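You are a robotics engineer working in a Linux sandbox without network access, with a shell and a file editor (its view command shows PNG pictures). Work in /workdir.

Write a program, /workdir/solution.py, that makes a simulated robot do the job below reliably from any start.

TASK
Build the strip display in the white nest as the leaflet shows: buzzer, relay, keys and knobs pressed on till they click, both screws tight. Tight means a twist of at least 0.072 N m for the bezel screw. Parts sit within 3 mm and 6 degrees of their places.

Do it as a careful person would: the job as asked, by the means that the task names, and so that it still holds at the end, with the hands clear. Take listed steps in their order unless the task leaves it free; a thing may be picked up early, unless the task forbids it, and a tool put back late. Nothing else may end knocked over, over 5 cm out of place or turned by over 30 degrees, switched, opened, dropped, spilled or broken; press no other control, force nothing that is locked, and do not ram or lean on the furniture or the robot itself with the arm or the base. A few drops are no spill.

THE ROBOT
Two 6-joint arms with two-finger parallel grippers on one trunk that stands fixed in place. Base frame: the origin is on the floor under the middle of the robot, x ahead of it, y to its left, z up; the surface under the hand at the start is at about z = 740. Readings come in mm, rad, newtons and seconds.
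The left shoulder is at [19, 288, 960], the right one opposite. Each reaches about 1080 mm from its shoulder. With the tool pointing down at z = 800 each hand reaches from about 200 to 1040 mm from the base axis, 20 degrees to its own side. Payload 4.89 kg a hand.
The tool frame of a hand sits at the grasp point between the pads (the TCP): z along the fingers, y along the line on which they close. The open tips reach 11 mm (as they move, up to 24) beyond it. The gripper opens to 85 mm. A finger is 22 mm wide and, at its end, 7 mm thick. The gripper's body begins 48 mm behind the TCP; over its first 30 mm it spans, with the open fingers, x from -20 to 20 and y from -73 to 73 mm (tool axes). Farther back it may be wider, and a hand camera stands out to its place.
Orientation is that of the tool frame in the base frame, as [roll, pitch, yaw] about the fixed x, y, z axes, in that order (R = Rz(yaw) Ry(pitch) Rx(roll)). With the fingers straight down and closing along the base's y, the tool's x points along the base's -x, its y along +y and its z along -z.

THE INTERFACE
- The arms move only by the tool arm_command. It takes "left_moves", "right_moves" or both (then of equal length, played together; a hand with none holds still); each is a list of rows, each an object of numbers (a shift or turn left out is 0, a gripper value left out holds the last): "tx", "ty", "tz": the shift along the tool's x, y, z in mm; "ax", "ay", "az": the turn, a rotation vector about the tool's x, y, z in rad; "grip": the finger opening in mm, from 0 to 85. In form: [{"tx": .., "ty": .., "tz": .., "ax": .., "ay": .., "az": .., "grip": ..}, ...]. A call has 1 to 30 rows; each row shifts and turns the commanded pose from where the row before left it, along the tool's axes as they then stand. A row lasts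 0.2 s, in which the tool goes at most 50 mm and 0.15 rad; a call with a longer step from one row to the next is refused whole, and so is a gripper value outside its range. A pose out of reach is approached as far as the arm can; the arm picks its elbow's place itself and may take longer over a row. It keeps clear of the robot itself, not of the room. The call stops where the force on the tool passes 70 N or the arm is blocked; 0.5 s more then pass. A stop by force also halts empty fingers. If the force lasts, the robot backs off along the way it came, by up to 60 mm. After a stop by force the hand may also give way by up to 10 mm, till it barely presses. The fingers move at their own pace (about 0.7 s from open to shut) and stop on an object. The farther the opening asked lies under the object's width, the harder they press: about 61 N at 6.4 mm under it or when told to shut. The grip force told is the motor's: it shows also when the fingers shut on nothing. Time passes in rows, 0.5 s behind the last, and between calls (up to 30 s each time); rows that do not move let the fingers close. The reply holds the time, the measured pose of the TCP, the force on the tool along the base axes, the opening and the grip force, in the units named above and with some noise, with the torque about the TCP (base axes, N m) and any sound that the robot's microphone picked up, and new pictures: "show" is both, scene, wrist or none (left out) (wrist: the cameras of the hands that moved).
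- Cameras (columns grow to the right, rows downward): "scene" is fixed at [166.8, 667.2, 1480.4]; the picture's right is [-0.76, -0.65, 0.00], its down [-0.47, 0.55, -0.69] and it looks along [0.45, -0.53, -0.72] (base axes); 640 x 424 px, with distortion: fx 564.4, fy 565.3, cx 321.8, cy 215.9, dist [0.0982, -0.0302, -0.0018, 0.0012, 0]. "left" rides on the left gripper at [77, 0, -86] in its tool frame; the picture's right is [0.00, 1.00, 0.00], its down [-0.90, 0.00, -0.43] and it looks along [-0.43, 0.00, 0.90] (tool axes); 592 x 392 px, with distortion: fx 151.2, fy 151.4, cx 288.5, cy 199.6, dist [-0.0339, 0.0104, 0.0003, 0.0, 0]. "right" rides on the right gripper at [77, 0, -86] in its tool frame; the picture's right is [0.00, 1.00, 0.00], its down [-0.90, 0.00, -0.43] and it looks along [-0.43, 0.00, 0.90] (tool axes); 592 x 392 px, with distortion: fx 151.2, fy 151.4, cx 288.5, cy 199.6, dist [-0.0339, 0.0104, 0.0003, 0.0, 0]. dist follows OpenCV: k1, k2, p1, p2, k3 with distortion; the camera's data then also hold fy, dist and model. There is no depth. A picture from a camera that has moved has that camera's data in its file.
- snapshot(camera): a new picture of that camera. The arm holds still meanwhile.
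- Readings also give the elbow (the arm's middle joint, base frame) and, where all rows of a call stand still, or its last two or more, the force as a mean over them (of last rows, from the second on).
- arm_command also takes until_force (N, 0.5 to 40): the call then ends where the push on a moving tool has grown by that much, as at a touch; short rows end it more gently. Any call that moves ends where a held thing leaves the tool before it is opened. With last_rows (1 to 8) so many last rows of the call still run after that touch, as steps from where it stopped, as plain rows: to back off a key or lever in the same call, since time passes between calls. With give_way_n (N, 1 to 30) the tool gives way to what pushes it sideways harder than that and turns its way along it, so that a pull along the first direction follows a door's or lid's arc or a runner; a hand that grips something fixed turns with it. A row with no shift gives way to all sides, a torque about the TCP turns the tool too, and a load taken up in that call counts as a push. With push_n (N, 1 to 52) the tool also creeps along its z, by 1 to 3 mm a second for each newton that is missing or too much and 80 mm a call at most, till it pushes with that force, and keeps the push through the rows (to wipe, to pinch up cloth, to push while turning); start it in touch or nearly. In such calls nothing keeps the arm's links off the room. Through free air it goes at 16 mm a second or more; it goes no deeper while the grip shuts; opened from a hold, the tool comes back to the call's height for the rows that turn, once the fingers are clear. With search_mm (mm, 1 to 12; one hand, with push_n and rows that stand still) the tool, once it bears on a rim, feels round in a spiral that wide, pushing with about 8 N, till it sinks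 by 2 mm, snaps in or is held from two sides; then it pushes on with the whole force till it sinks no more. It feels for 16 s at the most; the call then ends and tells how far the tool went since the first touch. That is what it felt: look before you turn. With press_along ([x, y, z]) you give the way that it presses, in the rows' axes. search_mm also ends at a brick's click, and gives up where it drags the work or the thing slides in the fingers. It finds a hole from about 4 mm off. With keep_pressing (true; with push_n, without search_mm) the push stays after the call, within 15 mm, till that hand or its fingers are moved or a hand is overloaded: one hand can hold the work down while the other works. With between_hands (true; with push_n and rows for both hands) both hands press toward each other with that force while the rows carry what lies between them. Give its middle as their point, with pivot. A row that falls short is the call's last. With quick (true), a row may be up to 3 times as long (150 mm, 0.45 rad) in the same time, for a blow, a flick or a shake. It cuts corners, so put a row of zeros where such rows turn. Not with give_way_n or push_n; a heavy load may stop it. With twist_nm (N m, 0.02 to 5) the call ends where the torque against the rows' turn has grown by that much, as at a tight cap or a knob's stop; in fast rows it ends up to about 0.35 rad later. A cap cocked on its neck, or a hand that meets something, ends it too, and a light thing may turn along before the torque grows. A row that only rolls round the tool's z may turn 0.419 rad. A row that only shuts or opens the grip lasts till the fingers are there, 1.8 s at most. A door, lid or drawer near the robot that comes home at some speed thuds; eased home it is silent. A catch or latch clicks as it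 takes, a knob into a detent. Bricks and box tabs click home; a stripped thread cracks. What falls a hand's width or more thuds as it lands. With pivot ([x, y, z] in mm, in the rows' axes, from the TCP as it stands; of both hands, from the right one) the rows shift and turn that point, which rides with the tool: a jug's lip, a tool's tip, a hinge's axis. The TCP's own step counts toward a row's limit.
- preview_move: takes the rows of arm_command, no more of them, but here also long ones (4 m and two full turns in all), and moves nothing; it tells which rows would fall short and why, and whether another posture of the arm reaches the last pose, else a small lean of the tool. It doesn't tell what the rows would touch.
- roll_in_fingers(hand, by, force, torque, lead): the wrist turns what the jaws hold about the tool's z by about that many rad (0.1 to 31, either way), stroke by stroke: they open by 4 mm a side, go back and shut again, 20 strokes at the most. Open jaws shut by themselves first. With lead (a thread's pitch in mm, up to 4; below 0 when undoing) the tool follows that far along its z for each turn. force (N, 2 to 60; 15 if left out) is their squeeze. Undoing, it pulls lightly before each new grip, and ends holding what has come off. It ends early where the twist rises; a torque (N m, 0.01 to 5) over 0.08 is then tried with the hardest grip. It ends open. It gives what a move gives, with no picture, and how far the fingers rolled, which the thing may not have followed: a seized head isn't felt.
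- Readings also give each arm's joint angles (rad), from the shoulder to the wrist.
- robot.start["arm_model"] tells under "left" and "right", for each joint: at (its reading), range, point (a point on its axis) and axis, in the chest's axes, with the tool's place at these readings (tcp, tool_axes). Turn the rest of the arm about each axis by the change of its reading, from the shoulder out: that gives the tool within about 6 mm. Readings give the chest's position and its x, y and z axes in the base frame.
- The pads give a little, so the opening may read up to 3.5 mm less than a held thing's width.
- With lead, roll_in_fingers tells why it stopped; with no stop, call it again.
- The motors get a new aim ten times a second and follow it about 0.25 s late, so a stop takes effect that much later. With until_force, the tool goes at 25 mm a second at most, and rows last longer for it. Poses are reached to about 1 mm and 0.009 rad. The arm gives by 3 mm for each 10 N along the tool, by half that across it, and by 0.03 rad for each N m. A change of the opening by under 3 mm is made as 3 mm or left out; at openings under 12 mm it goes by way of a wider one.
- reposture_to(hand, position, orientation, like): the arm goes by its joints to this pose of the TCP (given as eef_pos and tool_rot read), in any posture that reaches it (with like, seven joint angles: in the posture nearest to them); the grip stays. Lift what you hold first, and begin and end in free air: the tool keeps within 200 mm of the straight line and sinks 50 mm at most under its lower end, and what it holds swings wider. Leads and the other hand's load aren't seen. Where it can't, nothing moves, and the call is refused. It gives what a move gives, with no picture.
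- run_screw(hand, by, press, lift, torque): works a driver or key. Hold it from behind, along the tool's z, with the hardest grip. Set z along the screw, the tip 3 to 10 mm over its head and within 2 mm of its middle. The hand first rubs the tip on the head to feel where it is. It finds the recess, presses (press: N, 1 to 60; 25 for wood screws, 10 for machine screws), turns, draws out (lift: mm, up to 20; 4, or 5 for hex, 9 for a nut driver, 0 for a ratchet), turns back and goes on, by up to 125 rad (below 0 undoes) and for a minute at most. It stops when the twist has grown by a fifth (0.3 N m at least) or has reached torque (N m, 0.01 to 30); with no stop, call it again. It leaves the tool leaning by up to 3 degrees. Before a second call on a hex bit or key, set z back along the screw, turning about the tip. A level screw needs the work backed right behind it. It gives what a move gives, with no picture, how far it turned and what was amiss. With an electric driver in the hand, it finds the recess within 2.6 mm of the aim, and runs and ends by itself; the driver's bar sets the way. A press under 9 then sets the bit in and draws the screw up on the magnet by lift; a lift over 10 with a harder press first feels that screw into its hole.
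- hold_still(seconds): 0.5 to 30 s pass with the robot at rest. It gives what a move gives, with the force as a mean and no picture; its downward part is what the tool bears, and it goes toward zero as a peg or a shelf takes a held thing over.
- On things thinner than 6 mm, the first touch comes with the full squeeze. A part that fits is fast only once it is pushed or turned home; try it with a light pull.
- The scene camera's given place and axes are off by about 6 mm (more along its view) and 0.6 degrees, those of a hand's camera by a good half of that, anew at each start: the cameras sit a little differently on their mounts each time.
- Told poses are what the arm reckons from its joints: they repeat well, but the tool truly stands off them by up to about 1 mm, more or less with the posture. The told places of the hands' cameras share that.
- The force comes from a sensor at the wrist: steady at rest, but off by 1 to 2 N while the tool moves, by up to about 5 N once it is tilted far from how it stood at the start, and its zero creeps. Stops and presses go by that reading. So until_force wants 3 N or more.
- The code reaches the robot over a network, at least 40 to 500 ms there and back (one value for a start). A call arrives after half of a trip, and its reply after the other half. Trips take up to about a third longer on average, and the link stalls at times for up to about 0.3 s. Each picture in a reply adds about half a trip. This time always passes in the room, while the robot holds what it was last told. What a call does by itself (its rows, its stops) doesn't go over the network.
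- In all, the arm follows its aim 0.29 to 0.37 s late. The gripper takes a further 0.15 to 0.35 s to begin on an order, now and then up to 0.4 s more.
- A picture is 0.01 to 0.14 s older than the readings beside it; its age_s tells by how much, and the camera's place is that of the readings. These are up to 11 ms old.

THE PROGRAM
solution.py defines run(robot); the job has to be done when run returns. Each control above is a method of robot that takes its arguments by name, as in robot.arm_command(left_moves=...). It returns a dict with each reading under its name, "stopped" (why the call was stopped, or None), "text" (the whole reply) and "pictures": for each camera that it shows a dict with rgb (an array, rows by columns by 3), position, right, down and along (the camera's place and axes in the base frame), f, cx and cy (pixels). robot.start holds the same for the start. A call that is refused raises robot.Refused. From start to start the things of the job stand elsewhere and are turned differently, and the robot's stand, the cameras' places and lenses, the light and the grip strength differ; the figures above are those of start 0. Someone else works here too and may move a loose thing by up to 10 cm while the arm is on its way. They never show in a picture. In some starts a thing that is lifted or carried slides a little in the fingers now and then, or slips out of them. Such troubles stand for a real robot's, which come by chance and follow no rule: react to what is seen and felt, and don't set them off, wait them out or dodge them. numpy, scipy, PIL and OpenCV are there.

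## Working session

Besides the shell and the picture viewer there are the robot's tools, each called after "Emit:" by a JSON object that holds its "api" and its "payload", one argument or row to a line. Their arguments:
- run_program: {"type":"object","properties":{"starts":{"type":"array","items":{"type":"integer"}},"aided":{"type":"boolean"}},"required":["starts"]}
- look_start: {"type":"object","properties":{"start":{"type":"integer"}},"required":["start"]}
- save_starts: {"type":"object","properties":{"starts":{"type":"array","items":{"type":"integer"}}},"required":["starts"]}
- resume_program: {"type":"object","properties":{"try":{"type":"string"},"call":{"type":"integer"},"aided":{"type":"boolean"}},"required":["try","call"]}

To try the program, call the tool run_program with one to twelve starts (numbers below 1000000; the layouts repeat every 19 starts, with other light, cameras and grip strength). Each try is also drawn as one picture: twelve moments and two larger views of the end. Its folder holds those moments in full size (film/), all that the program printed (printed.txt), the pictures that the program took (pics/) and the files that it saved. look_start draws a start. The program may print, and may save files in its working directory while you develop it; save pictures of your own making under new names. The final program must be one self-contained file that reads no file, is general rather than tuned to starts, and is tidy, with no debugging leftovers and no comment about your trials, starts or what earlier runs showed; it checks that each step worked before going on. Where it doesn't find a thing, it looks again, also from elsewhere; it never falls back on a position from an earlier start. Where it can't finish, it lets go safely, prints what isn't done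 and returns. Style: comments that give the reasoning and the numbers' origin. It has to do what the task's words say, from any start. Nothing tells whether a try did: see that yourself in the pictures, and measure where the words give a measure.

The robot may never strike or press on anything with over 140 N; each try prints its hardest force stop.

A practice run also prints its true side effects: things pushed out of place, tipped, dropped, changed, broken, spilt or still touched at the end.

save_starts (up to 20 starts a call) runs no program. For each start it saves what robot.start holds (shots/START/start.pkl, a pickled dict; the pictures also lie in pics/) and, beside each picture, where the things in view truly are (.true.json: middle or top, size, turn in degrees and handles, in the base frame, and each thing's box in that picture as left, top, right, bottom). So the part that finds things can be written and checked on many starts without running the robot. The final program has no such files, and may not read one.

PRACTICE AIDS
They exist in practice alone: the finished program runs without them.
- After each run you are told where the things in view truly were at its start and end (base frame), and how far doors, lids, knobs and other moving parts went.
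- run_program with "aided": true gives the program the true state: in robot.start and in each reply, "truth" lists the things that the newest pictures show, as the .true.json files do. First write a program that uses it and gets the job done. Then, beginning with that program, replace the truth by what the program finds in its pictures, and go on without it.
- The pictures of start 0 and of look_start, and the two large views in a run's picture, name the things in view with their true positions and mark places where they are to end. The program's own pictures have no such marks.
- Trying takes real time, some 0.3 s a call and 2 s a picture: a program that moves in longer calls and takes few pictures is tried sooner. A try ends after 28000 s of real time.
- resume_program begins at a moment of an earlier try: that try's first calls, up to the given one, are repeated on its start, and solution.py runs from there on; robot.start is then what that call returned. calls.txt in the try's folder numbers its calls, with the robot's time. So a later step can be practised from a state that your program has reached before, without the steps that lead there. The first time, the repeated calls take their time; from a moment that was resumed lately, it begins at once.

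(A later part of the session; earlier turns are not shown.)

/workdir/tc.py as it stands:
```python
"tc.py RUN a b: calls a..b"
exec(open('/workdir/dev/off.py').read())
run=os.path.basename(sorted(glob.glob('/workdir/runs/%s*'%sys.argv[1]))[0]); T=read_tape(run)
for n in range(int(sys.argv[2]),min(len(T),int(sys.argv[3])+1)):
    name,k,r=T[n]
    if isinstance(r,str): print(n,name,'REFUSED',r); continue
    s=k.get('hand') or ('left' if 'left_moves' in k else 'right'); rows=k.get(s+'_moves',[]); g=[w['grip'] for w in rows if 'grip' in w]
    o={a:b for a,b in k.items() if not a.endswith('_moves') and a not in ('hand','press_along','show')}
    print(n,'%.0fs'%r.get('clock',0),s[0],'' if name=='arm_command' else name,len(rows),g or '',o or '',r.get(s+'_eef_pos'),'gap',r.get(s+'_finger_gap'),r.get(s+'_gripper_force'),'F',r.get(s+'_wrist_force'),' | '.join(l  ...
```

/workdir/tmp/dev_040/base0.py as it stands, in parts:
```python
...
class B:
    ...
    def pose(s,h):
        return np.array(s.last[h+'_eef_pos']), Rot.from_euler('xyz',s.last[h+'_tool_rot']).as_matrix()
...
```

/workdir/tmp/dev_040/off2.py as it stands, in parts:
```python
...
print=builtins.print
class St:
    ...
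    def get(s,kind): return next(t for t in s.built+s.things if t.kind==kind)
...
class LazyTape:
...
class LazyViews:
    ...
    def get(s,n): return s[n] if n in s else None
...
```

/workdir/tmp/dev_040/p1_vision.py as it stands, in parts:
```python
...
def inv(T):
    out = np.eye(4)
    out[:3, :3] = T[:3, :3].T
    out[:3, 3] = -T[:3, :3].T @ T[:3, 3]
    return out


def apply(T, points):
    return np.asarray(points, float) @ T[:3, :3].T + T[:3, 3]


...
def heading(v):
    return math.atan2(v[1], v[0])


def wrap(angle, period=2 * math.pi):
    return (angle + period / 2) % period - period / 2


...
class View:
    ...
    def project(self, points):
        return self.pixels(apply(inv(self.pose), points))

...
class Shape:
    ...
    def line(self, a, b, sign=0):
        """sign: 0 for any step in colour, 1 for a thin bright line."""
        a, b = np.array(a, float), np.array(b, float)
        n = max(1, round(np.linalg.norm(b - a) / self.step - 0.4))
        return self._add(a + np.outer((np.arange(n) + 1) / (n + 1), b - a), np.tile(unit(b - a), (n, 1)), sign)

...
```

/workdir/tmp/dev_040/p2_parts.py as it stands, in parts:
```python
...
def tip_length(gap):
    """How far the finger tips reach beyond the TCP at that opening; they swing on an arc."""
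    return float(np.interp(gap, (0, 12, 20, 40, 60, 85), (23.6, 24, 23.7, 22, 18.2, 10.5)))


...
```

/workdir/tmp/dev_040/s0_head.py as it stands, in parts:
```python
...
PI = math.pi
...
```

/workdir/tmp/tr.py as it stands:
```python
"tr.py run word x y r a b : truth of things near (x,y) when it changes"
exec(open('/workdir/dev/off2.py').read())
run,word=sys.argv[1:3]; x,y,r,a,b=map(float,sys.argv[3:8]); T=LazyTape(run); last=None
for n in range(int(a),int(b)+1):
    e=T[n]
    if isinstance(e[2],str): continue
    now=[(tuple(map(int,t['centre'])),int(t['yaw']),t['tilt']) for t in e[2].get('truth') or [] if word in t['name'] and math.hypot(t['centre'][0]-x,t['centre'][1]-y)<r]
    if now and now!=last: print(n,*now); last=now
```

```bash
cd /workdir && cat tmp/pics.py | head -30; rm -f tmp/o.png; python3 tmp/pics.py 040_start12:1835:100,40,500,340:1.6 040_start12:1836:100,40,500,340:1.6 040_start12:763:100,40,500,340:1.6 040_start10:1166:100,40,500,340:1.6; python3 tmp/tr.py 040_start12 bezel 585 -50 200 1826 1841 | tail -12
```

```text
"pics.py run:call:x0,y0,x1,y1:zoom ... -> tmp/o.png with model overlay (append :r for raw)"
exec(open('/workdir/dev/off2.py').read())
ims=[]
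for a in sys.argv[1:]:
    f=a.split(':'); s=St(f[0],int(f[1])); roi=tuple(map(int,f[2].split(','))) if len(f)>2 and f[2] else None; z=float(f[3]) if len(f)>3 else 1
    im=draw(s.view,[] if f[-1]=='r' else s.things,z,roi,s.things); cv2.putText(im,f[0][4:]+':'+f[1],(4,16),0,.55,(0,255,255),2); ims.append(im)
rows=[[]]
for im in ims:
    if sum(i.shape[1] for i in rows[-1])+im.shape[1]>1800: rows.append([])
    rows[-1].append(im)
W=max(sum(i.shape[1] for i in r) for r in rows); out=[]
for r in rows:
    H=max(i.shape[0] for i in r); r=np.hstack([np.pad(i,((0,H-i.shape[0]),(0,0),(0,0))) for i in r]); out.append(np.pad(r,((0,0),(0,W-r.shape[1]),(0,0))))
cv2.imwrite('/workdir/tmp/o.png',np.vstack(out))
1826 ((585, -51, 773), -90, 0) ((481, -52, 743), 3, 81) ((585, 62, 784), -140, 0)
1827 ((585, -51, 773), -90, 0) ((481, -52, 743), 4, 81) ((585, 62, 784), -140, 0)
1828 ((585, -51, 773), -90, 0) ((481, -52, 759), 4, 81) ((585, 62, 784), -140, 0)
1829 ((585, -51, 773), -90, 0) ((585, -164, 809), -166, 2) ((585, 62, 784), -140, 0)
1830 ((585, -51, 773), -90, 0) ((586, -163, 800), -166, 2) ((585, 62, 784), -140, 0)
1831 ((586, -51, 773), -90, 0) ((586, -163, 790), -166, 2) ((585, 62, 784), -140, 0)
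1832 ((586, -51, 773), -90, 0) ((586, -163, 791), -166, 2) ((585, 62, 784), -140, 0)
1833 ((586, -51, 773), -90, 0) ((585, -162, 784), -161, 0) ((585, 62, 784), -140, 0)
```

View /workdir/tmp/o.png

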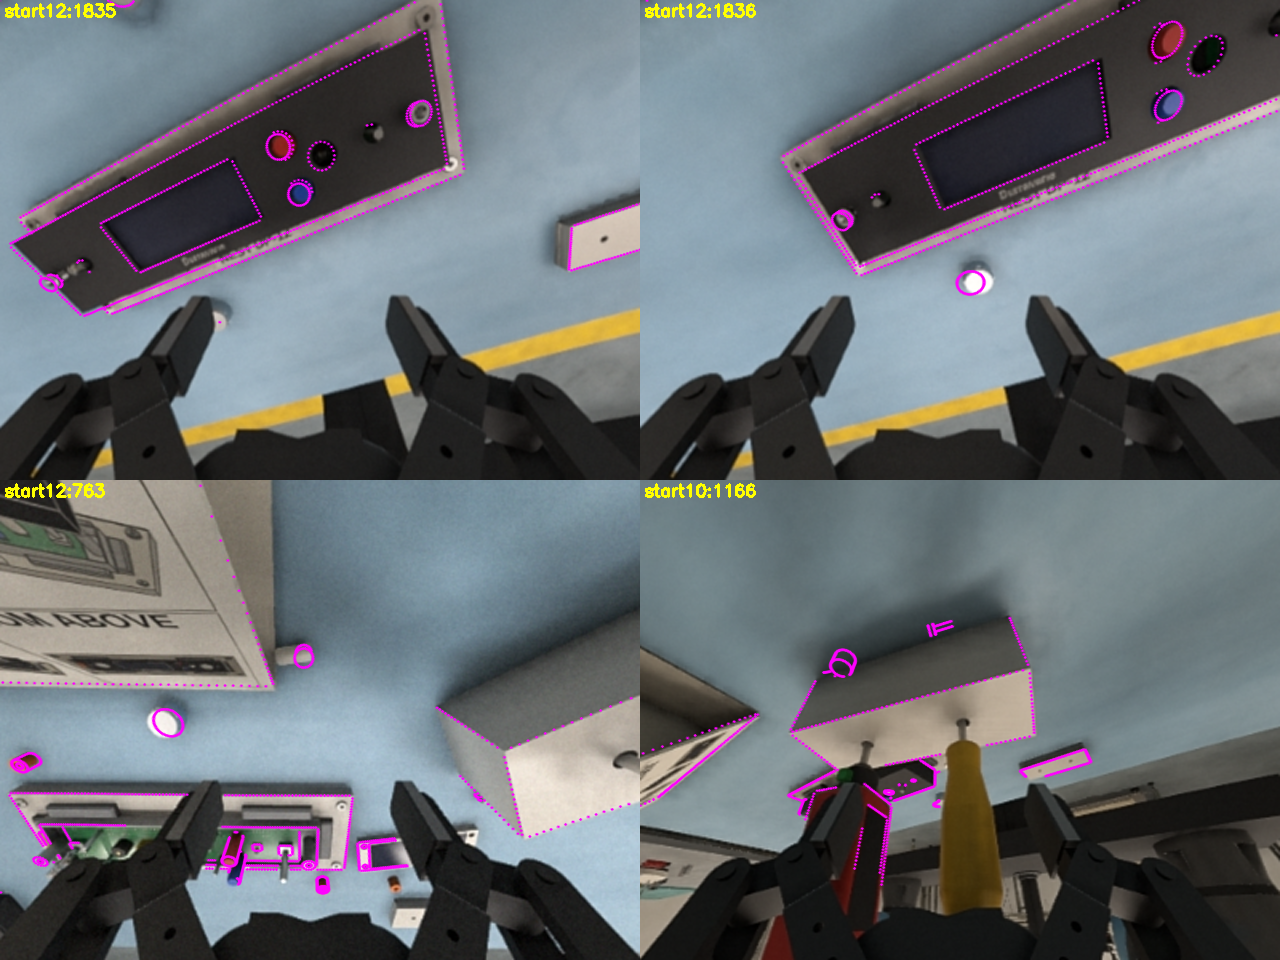

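```bash
cd /workdir && ./lg 040_start12 284 345 150 | grep -v " see\| plan\| work"; python3 tmp/tr.py 040_start12 relay 600 -50 400 284 345 | awk 'NR%4==0' | cut -c1-80
```

```text
#286 down relay [0.07 0.16 1.47] [-0.4 -0.5 0.5]
#290 stray [ 595.96 -103.86 769.1 ] 0.11387667329330864
#292 placed [ 601.23 -103.2 752.71] [0.02 1. 0.01] 0.79
#293 find relay (([ 481.97, -140.08, 740. ]), ([-0., -0., 1.])) 1.0
#293 top relay 0.56
#294 take relay [ 0.49 -0.97] 0.94
#297 gap 17.2 17.0 [ 0.6 -0.1 2.2]
#300 down relay [-0.14 -0.76 4.04] [-0.7 -0.5 -3. ]
#302 find relay (([ 417.23, -139.01, 740. ]), ([ 0., -0., 1.])) 0.86
#302 top relay 0.03
#303 take relay [1.66 0.75] 0.59
#306 gap 10.1 13 [-0.3 -0.4 -0.2]
#310 at [ 0.5 -0.24 4.9 ] [ 0. -0.8 0.9]
#311 push 10 False [-1.9 2.1 8.7] 794.0 
#312 searched [-0.12 -3. 7. ]
#316 at [-1.48 -1.01 4.9 ] [-0.6 -1.1 0.4]
#317 push 10 False [-1.9 0.5 6.3] 793.9 
#318 searched [-2.21 -4.51 7.4 ]
#319 Again, since the relay doesn't go onto its seat.
#322 down relay [-0.07 -1.35 -0.3 ] [-0.4 -0.9 0.4]
#324 find relay (([459.95, -23.07, 740. ]), ([-0., 0., 1.])) 0.83
#324 top relay 0.06
#325 take relay [1.14 1.14] 0.59
#328 gap 10.1 13 [-0.6 -0.3 -0.3]
#332 at [0.66 0.05 4.9 ] [-0.4 -0.9 0.8]
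#333 push 10 False [1. 1.4 7.7] 794.5 
#334 searched [-3.29 0.46 6.6 ]
#338 at [-1.33 1.45 4.8 ] [-0.2 -1.1 0.6]
#339 push 10 False [2.7 0.3 7.6] 794.5 
#340 searched [-4.44 2.23 6.9 ]
#341 Again, since the relay doesn't go onto its seat.
#344 down relay [-1.07 0.12 -0.1 ] [-0.4 -0.8 0.2]
297 ((483, -140, 745), 0, 180)
301 ((419, -140, 746), 47, 90)
309 ((585, -24, 782), 90, 90)
313 ((588, -25, 784), 90, 90)
317 ((589, -25, 774), 89, 90)
321 ((460, -22, 760), 45, 90)
329 ((461, -23, 763), 46, 90)
333 ((587, -26, 774), 90, 90)
337 ((584, -24, 777), 90, 90)
341 ((583, -28, 784), 90, 90)
345 ((520, 179, 746), 136, 90)
```

```bash
cd /workdir && ./lg 040_start10 350 400 150 | grep -v " see\| plan\| work"; python3 tmp/tr.py 040_start10 relay 600 -50 400 350 400 | awk 'NR%5==0' | cut -c1-80; ./lg 040_start11 130 165 150 | grep -v " see\| plan\| work"; ./lg 040_start9 270 310 150 | grep -v " see\| plan\| work"
```

```text
#350 gap 10.0 13 [-0.5 -0.3 0.7]
#354 at [-0.02 0.49 4.8 ] [0.1 0.3 0.7]
#355 push 10 False [2.8 0. 8.4] 793.6 
#356 searched [ 3.44 -1.12 6.6 ]
#360 at [ 0.47 -2.06 4.9 ] [0.3 0.8 0.7]
#361 push 10 False [0.2 2. 8.2] 793.6 
#362 searched [1.78 0.27 6.7 ]
#363 Again, since the relay doesn't go onto its seat.
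#366 down relay [-0.1 -1.65 -0.1 ] [-0.2 -0.4 0.5]
#368 find relay (([505.14, -0.8 , 746.5 ]), ([-1., 0., 0.])) 0.94
#369 bore 0.43 97.55511253770794 True
#370 take relay [0.27 0.3 ] 1.0
#373 gap 16.8 17.0 [0.6 0.1 1.1]
#376 down relay [ 0.32 0.29 -0.11] [0.1 0.3 0.6]
#378 find relay (([440.19, -2.19, 740. ]), ([-0., 0., 1.])) 0.83
#378 top relay 0.04
#380 take relay [-2.91 1.42] 0.56
#381 take relay [-0.16 0.25] 0.63
#384 gap 10.0 13 [-0.4 0. 0.8]
#388 at [ 0.17 -0.12 4.98] [ 0.7 -0.2 1.5]
#389 push 10 False [2.7 1.8 8. ] 793.4 
#390 searched [-3.58 1.38 6.79]
#394 at [-1.41 1.21 4.79] [ 0.1 -0.3 0.7]
#395 push 10 False [-0.1 2.8 8.4] 793.1 
#396 searched [-2.41 -1.54 6.57]
#397 Again, since the relay doesn't go onto its seat.
#400 down relay [ 0.63 -2.01 -0.12] [ 0.4 -0.1 1.3]
354 ((586, 29, 774), -90, 90)
359 ((584, 29, 778), -89, 90)
364 ((586, 28, 803), -89, 90)
374 ((500, 0, 763), -89, 90)
385 ((440, 0, 763), 180, 90)
390 ((584, 22, 776), 90, 90)
395 ((587, 25, 774), 89, 90)
400 ((463, -4, 747), 136, 90)
#133 at [-0.22 0.06 4.7 ] [ 0. -0.1 0.7]
#134 push 10 False [0.5 2.7 8.6] 794.5 
#135 searched [-3.79 0.77 7. ]
#139 at [-0.87 1.97 4.8 ] [ 0.2 -0.1 1.1]
#140 push 10 False [-2.4 2.2 7. ] 794.3 
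#141 searched [-0.41 -1.09 7.3 ]
#142 Again, since the relay doesn't go onto its seat.
#146 down relay [0.57 0.36 0. ] [ 0.3 -0.2 0.2]
#148 find relay (([722.09, 40.36, 740. ]), ([-0., 0., 1.])) 0.87
#148 top relay 0.05
#150 find relay (([722.45, 40.75, 740. ]), ([-0., -0., 1.])) 0.93
#150 top relay 0.02
#151 take relay [0.3 0.7] 0.7
#154 gap 9.9 13 [ 0.1 -0.3 0.6]
#158 at [ 0.43 -0.15 9.9 ] [ 0.5 -0.6 0.8]
#159 push 10 False [-0.7 3. 7.6] 798.6 
#160 searched [-1.27 -2.36 11.2 ]
#164 at [-0.98 -0.2 9.3 ] [ 0.4 -0.3 1. ]
#165 push 10 False [-0.6 0.7 7.7] 798.3 
#271 find relay (([700.35, 198.26, 740. ]), ([-0., 0., 1.])) 0.78
#271 top relay 0.05
#272 take relay [1.01 0.66] 0.59
#275 gap 10.0 13 [ 0.2 -0.1 0.7]
#279 at [-0.25 0.47 4.52] [-0.2 -0.3 1.5]
#280 push 10 False [-1.3 2.9 9.5] 793.6 
#281 searched [0.42 2.73 6.61]
#285 at [ 1.35 -0.61 4.61] [-0.3 -0.3 1.6]
#286 push 10 False [-0.9 2.7 9.1] 793.3 
#287 searched [2.02 1.37 6.2 ]
#288 Again, since the relay doesn't go onto its seat.
#291 down relay [ 0.25 1.33 -0.48] [-0.3 -0.1 2. ]
#293 find relay (([719.08, -96.36, 740. ]), ([ 0., -0., 1.])) 0.87
#293 top relay 0.07
#295 take relay [-2.25 -1.32] 0.56
#298 gap 10.0 13 [ 0.3 -0.2 0.9]
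#302 at [ 0.38 -0.27 4.8 ] [ 0.2 -0.4 1.9]
#303 push 10 False [0.4 2.5 7. ] 794.5 
#304 searched [0.29 2.41 6.8 ]
#308 at [ 0.92 -0.8 4.9 ] [ 0. -0.7 1.4]
#309 push 10 False [-0.2 2.5 8.8] 794.3 
#310 searched [1.6 1.58 6.6 ]
```

```bash
cd /workdir && cat runs/03[4-9]_*/log.txt runs/040_*/log.txt | awk '$2=="gap"{d=sprintf("%.0f",$3-$4); c[$4" "d]++} END{for(k in c) print k, c[k]}' | sort -n -k1,1 -k2,2 | awk '{s[$1]=s[$1]" "$2":"$3} END{for(k in s) print k, s[k]}' | sort -n; ./lg 040_start9 456 490 150 | grep -v " see\| work"; python3 tc.py 040_start9 463 464 330; ./lg 040_start9 941 966 150 | grep -v " see\| work"; python3 tc.py 040_start9 948 949 330
```

```text
4  -0:2
9.0  -9:1 -8:7 -7:18 -6:7 -2:1 -1:2 -0:103 0:13
10.0  -0:1 0:3 4:3
11  -7:1 -0:141 0:1
11.0  -8:2 -7:2 -1:3 -0:186 0:48
12  -7:1 -1:45 -0:77 0:52
12.0  -8:4 -7:3 -6:5 -1:53 -0:1
13  -3:21 -0:36 0:14
14  -4:1 -0:26 0:29 2:2
14.0  -8:1 -4:3 -1:2 -0:8 0:7
16  -8:1 -7:4 -6:3 -0:4 0:36
16.2  -0:23
17.0  -0:12 0:4
21.161676997264834  -7:2 -1:2
22.6  -7:2 -0:3 0:48
24.0  -0:6
42  -0:3 0:20 1:2
43  -0:35 0:12
50.2  1:1
50.5  0:41 1:19
58  -0:2 0:38
58.0  0:1
#456 INJECT blue key [ 630.58 -147.7 817.2 ]
#456 Again, since the blue key was dropped on purpose.
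#459 stray [ 628.46 -132.72 765.7 ] 0.4957164824114775
#461 placed [ 627.33 -132.66 768.15] [ 0.15 0.99 -0. ] 0.13
#461 plan blue key ('left', 1.2, (10.8))
#462 take blue key [0. 0.] 1
#464 Again, since the fingers met something beside the blue key.
#467 stray [ 628.46 -133.72 765.7 ] 0.4958629074507851
#469 placed [ 627.46 -132.55 768.27] [0.15 0.99 0.01] 0.14
#469 plan blue key ('left', 1.2, (10.3))
#470 take blue key [0. 0.] 1
#472 Again, since the fingers met something beside the blue key.
#475 stray [ 628.45 -130.72 765.7 ] 0.49573963288076006
#477 placed [ 627.38 -132.58 767.95] [ 0.14 0.99 -0.02] 0.13
#477 plan blue key ('left', 1.2, (12.5))
#478 take blue key [0. 0.] 1
#480 Again, since the fingers met something beside the blue key.
#483 stray [ 628.45 -130.72 765.7 ] 0.49579919771619574
#485 placed [ 627.49 -132.58 767.8 ] [ 0.14 0.99 -0.02] 0.12
#489 drag blue key [ 627.49 -132.58 773.8 ] [-1. 0. 0.] 3.80056875330024 [ 0.8 -0.7 0.6]
#490 Again, since the blue key couldn't be gripped where it was.
463 1511s l  1   [629.4, -126.8, 808.9] gap 20.7 0.0 F [0.0, -0.7, 0.7] 
464 1514s l  8  {'until_force': 6} [629.2, -126.9, 798.6] gap 20.7 0.1 F [0.6, -0.5, 1.7] stopped in row 8 (left hand): the force on the tool changed by as much as was asked; the commanded pose now lies on the row's line, as far along as the tool got
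#941 INJECT spacer [642.02 -30.02 808.4 ]
#941 Again, since the spacer was dropped on purpose.
#944 stray [640.26 -32.7 768.7 ] 0.49362251473123747
#946 placed [640.28 -32.35 769.16] [0.01 0. 1. ] 0.15
#946 plan spacer ('right', 1.4, (8.3))
#947 take spacer [0. 0.] 1
#949 Again, since the fingers met something beside the spacer.
#952 stray [640.26 -32.7 768.7 ] 0.49374251988749157
#954 placed [640.52 -32.23 769.18] [0. 0.02 1. ] 0.16
#954 plan spacer ('right', 1.4, (8.9))
#955 take spacer [0. 0.] 1
#957 Again, since the fingers met something beside the spacer.
#960 stray [640.26 -32.7 771.7 ] 0.49370522151631735
#962 placed [640.42 -32.06 769.07] [ 0.02 -0.01 1. ] 0.16
#962 plan spacer ('right', 0.7, (8.7))
#963 take spacer [0. 0.] 1
#965 Again, since the fingers met something beside the spacer.
948 3267s r  1   [639.9, -32.5, 812.0] gap 21.6 0.0 F [0.6, 1.0, 0.7] 
949 3268s r  8  {'until_force': 6} [639.9, -32.6, 811.3] gap 21.6 0.0 F [1.1, 0.8, 2.2] stopped in row 4 (right hand): the force on the tool changed by as much as was asked; the commanded pose now lies on the row's line, as far along as the tool got
```

```bash
cd /workdir && rm -f tmp/o.png; python3 tmp/pics.py 040_start9:462:200,110,400,300:3 040_start9:947:200,110,400,300:3 040_start11:1378:200,110,400,300:3 040_start11:573:150,60,450,250:3 040_start11:574:150,60,450,250:3
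```

```text
Traceback (most recent call last):
  File "/workdir/tmp/pics.py", line 6, in <module>
    im=draw(s.view,[] if f[-1]=='r' else s.things,z,roi,s.things); cv2.putText(im,f[0][4:]+':'+f[1],(4,16),0,.55,(0,255,255),2); ims.append(im)
  File "<string>", line 25, in draw
AttributeError: 'NoneType' object has no attribute 'rgb'
```

View /workdir/tmp/o.png

```text
The path /workdir/tmp/o.png does not exist. Please provide a valid path.
```

```bash
cd /workdir && cat > tmp/hv.py <<'E'
exec(open('/workdir/dev/off2.py').read())
ims=[]
for run,n in (('040_start9',947),('040_start9',462)):
    s=St(run,n); v=s.view; roi=(215,150,365,300); z=6
    im=cv2.resize(np.clip(v.rgb[roi[1]:roi[3],roi[0]:roi[2],::-1]*1.8,0,255).astype(np.uint8),None,fx=z,fy=z,interpolation=cv2.INTER_CUBIC)
    gap=LazyTape(run)[n][2][v.arm.side+'_finger_gap']; tip=tip_length(gap); print(gap)
    for b in v.hand.boxes[:4]:
        lo,hi=np.array(b[:3]),np.array(b[3:])
        for k,i,j in np.ndindex(3,2,2):
            e=np.array([lo,hi]); L=e.copy(); L[:,(k+1)%3]=e[i,(k+1)%3]; L[:,(k+2)%3]=e[j,(k+2)%3]
            p=(v.project(apply(v.tool,L))-roi[:2]+.5)*z; cv2.line(im,tuple(map(int,p[0])),tuple(map(int,p[1])),(255,0,255),1)
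    ims.append(im)
cv2.imwrite('/workdir/tmp/o.png',np.hstack(ims))
E
rm -f tmp/o.png; python3 tmp/hv.py
```

```text
21.6
20.7
```

View /workdir/tmp/o.png

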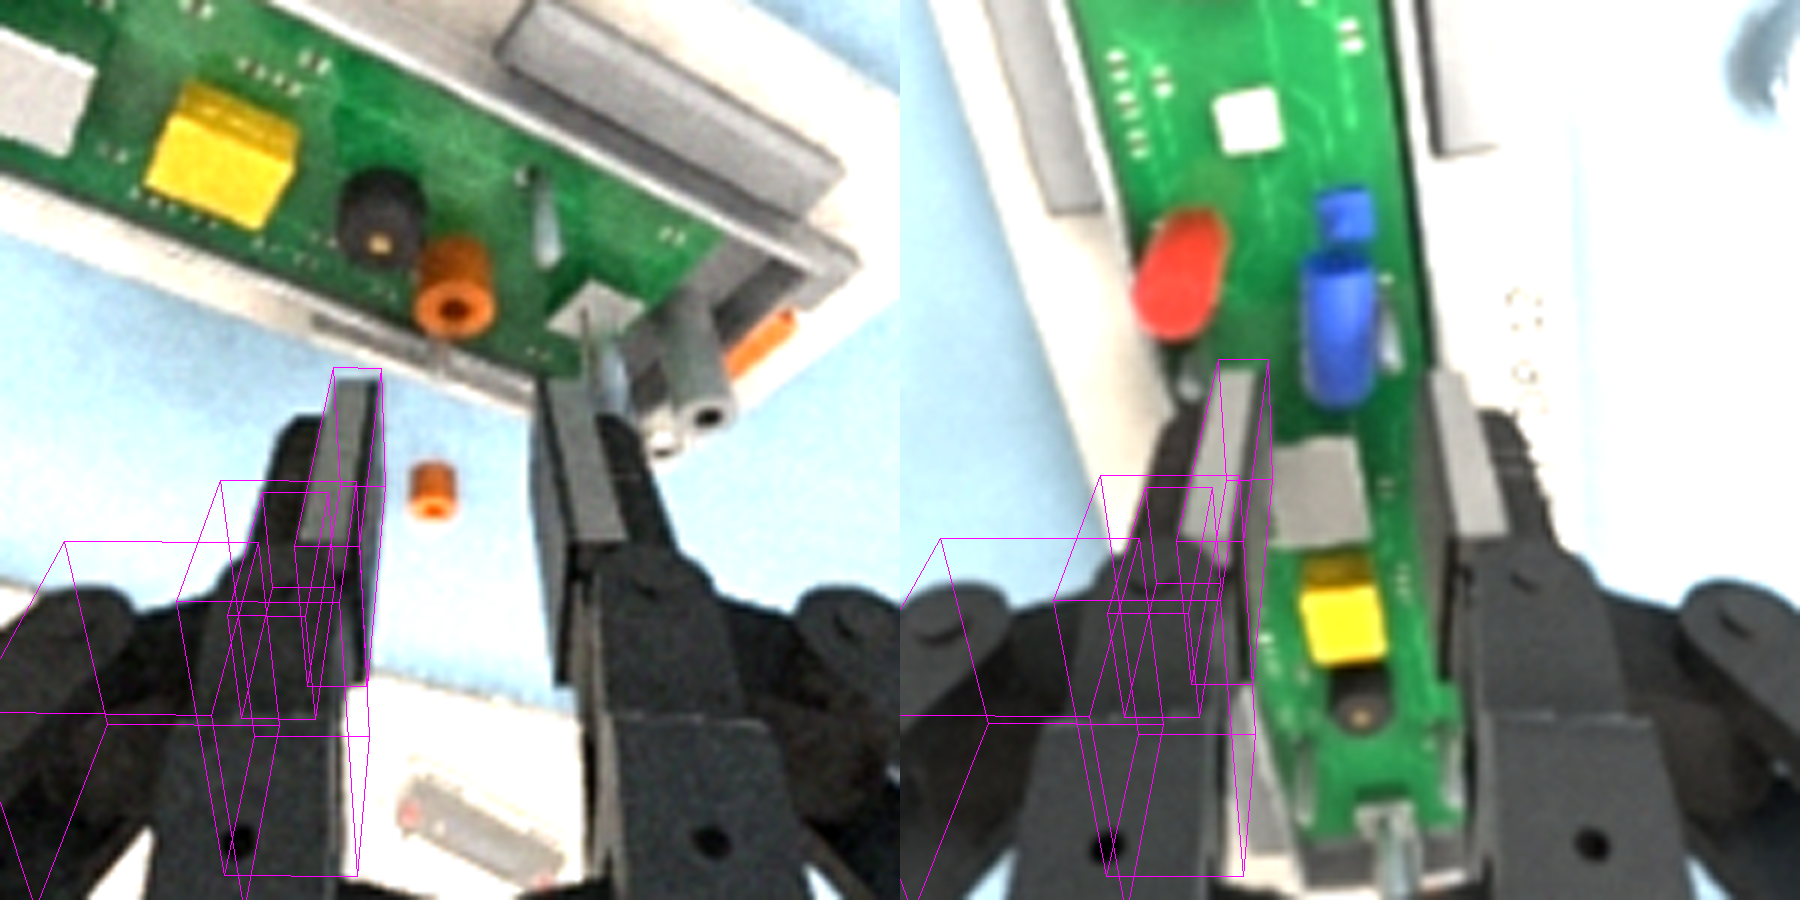

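```bash
cd /workdir && cat > tmp/hv2.py <<'E'
exec(open('/workdir/dev/off2.py').read())
s=St('040_start9',947); v=s.view; gap=21.6; tip=tip_length(gap)
def back(px,py,X):
    uv=np.array([215+px/6-.5,150+py/6-.5])
    r=optimize.least_squares(lambda p:v.project(apply(v.tool,np.array([X,*p])))-uv,[0,10]).x
    return np.round([abs(r[0])-gap/2,tip-r[1]],1)
for X in (6,7.5): print(X,[back(*p,X) for p in ((295,415),(278,432),(247,545),(620,412),(638,428),(678,550))])
print('pad',[back(*p,10.7) for p in ((337,380),(378,380),(300,540),(538,380),(583,380),(626,540))])
E
python3 tmp/hv2.py; grep -n "tip - 45" dev/*.py | cut -c1-60
```

```text
6 [array([12. ,  5.4]), array([13.7,  9.7]), array([13.5, 32.6]), array([12.3,  4.6]), array([14.1,  8.6]), array([13.9, 33.4])]
7.5 [array([11.6,  7.8]), array([13.2, 11.9]), array([13. , 34.4]), array([11.8,  6.9]), array([13.5, 10.9]), array([13.3, 35.1])]
pad [array([6. , 3.7]), array([0.3, 3.7]), array([ 6.5, 37.3]), array([0.6, 3.6]), array([6.9, 3.6]), array([ 6.9, 37.2])]
dev/p2_parts.py:84:        s.box(0, j * (gap / 2 + 3.5), tip
dev/s2_parts.py:134:        s.box(0, j * (gap / 2 + 3.5), ti
```

```bash
cd /workdir && ./lg 040_start11 214 270 130 | grep -v " see\| work"; python3 tmp/tr.py 040_start11 "red key" 500 -60 100 214 270 | cut -c1-50 | uniq -f1 | head -20; ./lg 040_start9 1168 1197 130 | grep -v " see\| work";  python3 tmp/tr.py 040_start9 screen 600 -60 300 1168 1197 | cut -c1-50 | uniq -f1 | head
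```

```text
#214 gap 10.9 11.0 [ 0.5 -0.2 0.8]
#217 down red key [ 0.16 0.18 -1.88] [-0.6 -1.1 5.6]
#220 find red key (([501.92, -56.73, 740. ]), ([-0., 0., 1.])) 0.65
#220 top red key -0.07
#220 plan red key ('right', 0.0, (2.9))
#221 take red key [-0.74 0.8 ] 0.39
#224 gap 3.9 11 [ 0.1 -0.1 0.5]
#225 Again, since the fingers didn't shut on the red key.
#226 find red key (([513.66, -61.71, 745.5 ]), ([-0.99, -0.16, 0. ])) 0.7
#226 plan red key ('right', 0.0, (2.7))
#227 take red key [1.82 0.41] 0.63
#229 Again, since the fingers met something beside the red key.
#259 find red key (([511.09, -59.35, 745.5 ]), ([-0.99, -0.13, 0. ])) 0.7
#259 plan red key ('left', 0.0, (2.6))
#260 take red key [-0.06 -3.51] 0.63
#261 take red key [1.19 0.33] 0.57
#263 Again, since the fingers met something beside the red key.
#264 find red key (([506.73, -62.8 , 740. ]), ([ 0., -0., 1.])) 0.91
#266 drag red key [506.73 -62.8 764.5 ] [0.87 0.5 0. ] -6.499999999980332 [-0.3 -0.5 -0.7]
#267 Again, since the red key couldn't be gripped where it was.
214 ((526, -15, 746), -96, 90)
215 ((526, -15, 762), 61, 90)
216 ((474, -35, 805), 10, 79)
217 ((474, -35, 789), 10, 79)
218 ((497, -60, 746), -29, 90)
229 ((498, -59, 746), -28, 94)
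230 ((498, -60, 745), -29, 90)
#1168 INJECT screen [589.04 -39.28 797.25]
#1168 Again, since the screen was dropped on purpose.
#1170 fallen [546.43 164.77 755.9 ] [ 0.06 -0.96] 0.76
#1171 find screen [ 0.76 -0.73] 0.46
#1171 Again, since the screen isn't where it was.
#1174 fallen [534.89 202.72 763.94] [-0.01 1. ] 0.71
#1175 find screen [-1.03 -0.07] 0.52
#1175 Again, since the screen isn't where it was.
#1178 fallen [541.14 212.05 759.95] [-0.01 -0.97] 0.65
#1180 find screen [-1.53 -1.16] 0.46
#1180 Again, since the screen isn't where it was.
#1183 fallen [401.95 6.92 758.89] [0.01 0.95] 0.78
#1184 find screen [ 1.2 -0.01] 0.14
#1184 Again, since the screen isn't where it was.
#1187 fallen [514.18 -38.33 745.63] [ 0.02 -0.01] 0.71
#1188 find screen [0.4 0.14] 0.65
#1188 Again, since the screen isn't where it was.
#1191 fallen [514.41 -38.34 744.35] [-0. 0.01] 0.66
#1193 find screen [0.5 0.58] 0.66
#1193 Again, since the screen isn't where it was.
#1196 fallen [393.66 147.25 732.09] [-0.26 0.94] 0.73
#1197 find screen [-1.73 0.14] 1.0
1168 ((515, -38, 744), -96, 180)
```

```bash
cd /workdir && cat > tmp/lf.py <<'E'
exec(open('/workdir/dev/off2.py').read())
for d in sorted(glob.glob('/workdir/runs/039_*')+glob.glob('/workdir/runs/040_*')):
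    run=os.path.basename(d); s=St(run,34); T=LazyTape(run); tr=None
    for n in range(0,34):
        tr=tr or next((t for t in T[n][2].get('truth') or [] if t['name']=='leaflet'),None)
    L=next((t for t in s.large if t.kind=='leaflet'),None)
    if tr and L: print(run, apply(inv(L.pose),np.array(tr['centre'],float)).round(1), round(np.degrees(wrap(heading(L.pose[:3,0])-np.radians(tr['yaw']+90),2*PI)),1), tr['size'])
    St.cache.clear()
E
python3 tmp/lf.py; rm -f tmp/o.png; python3 tmp/pics.py 040_start12:764:150,20,450,220:3 040_start12:766:150,20,450,220:3
```

```text
(no output)
```

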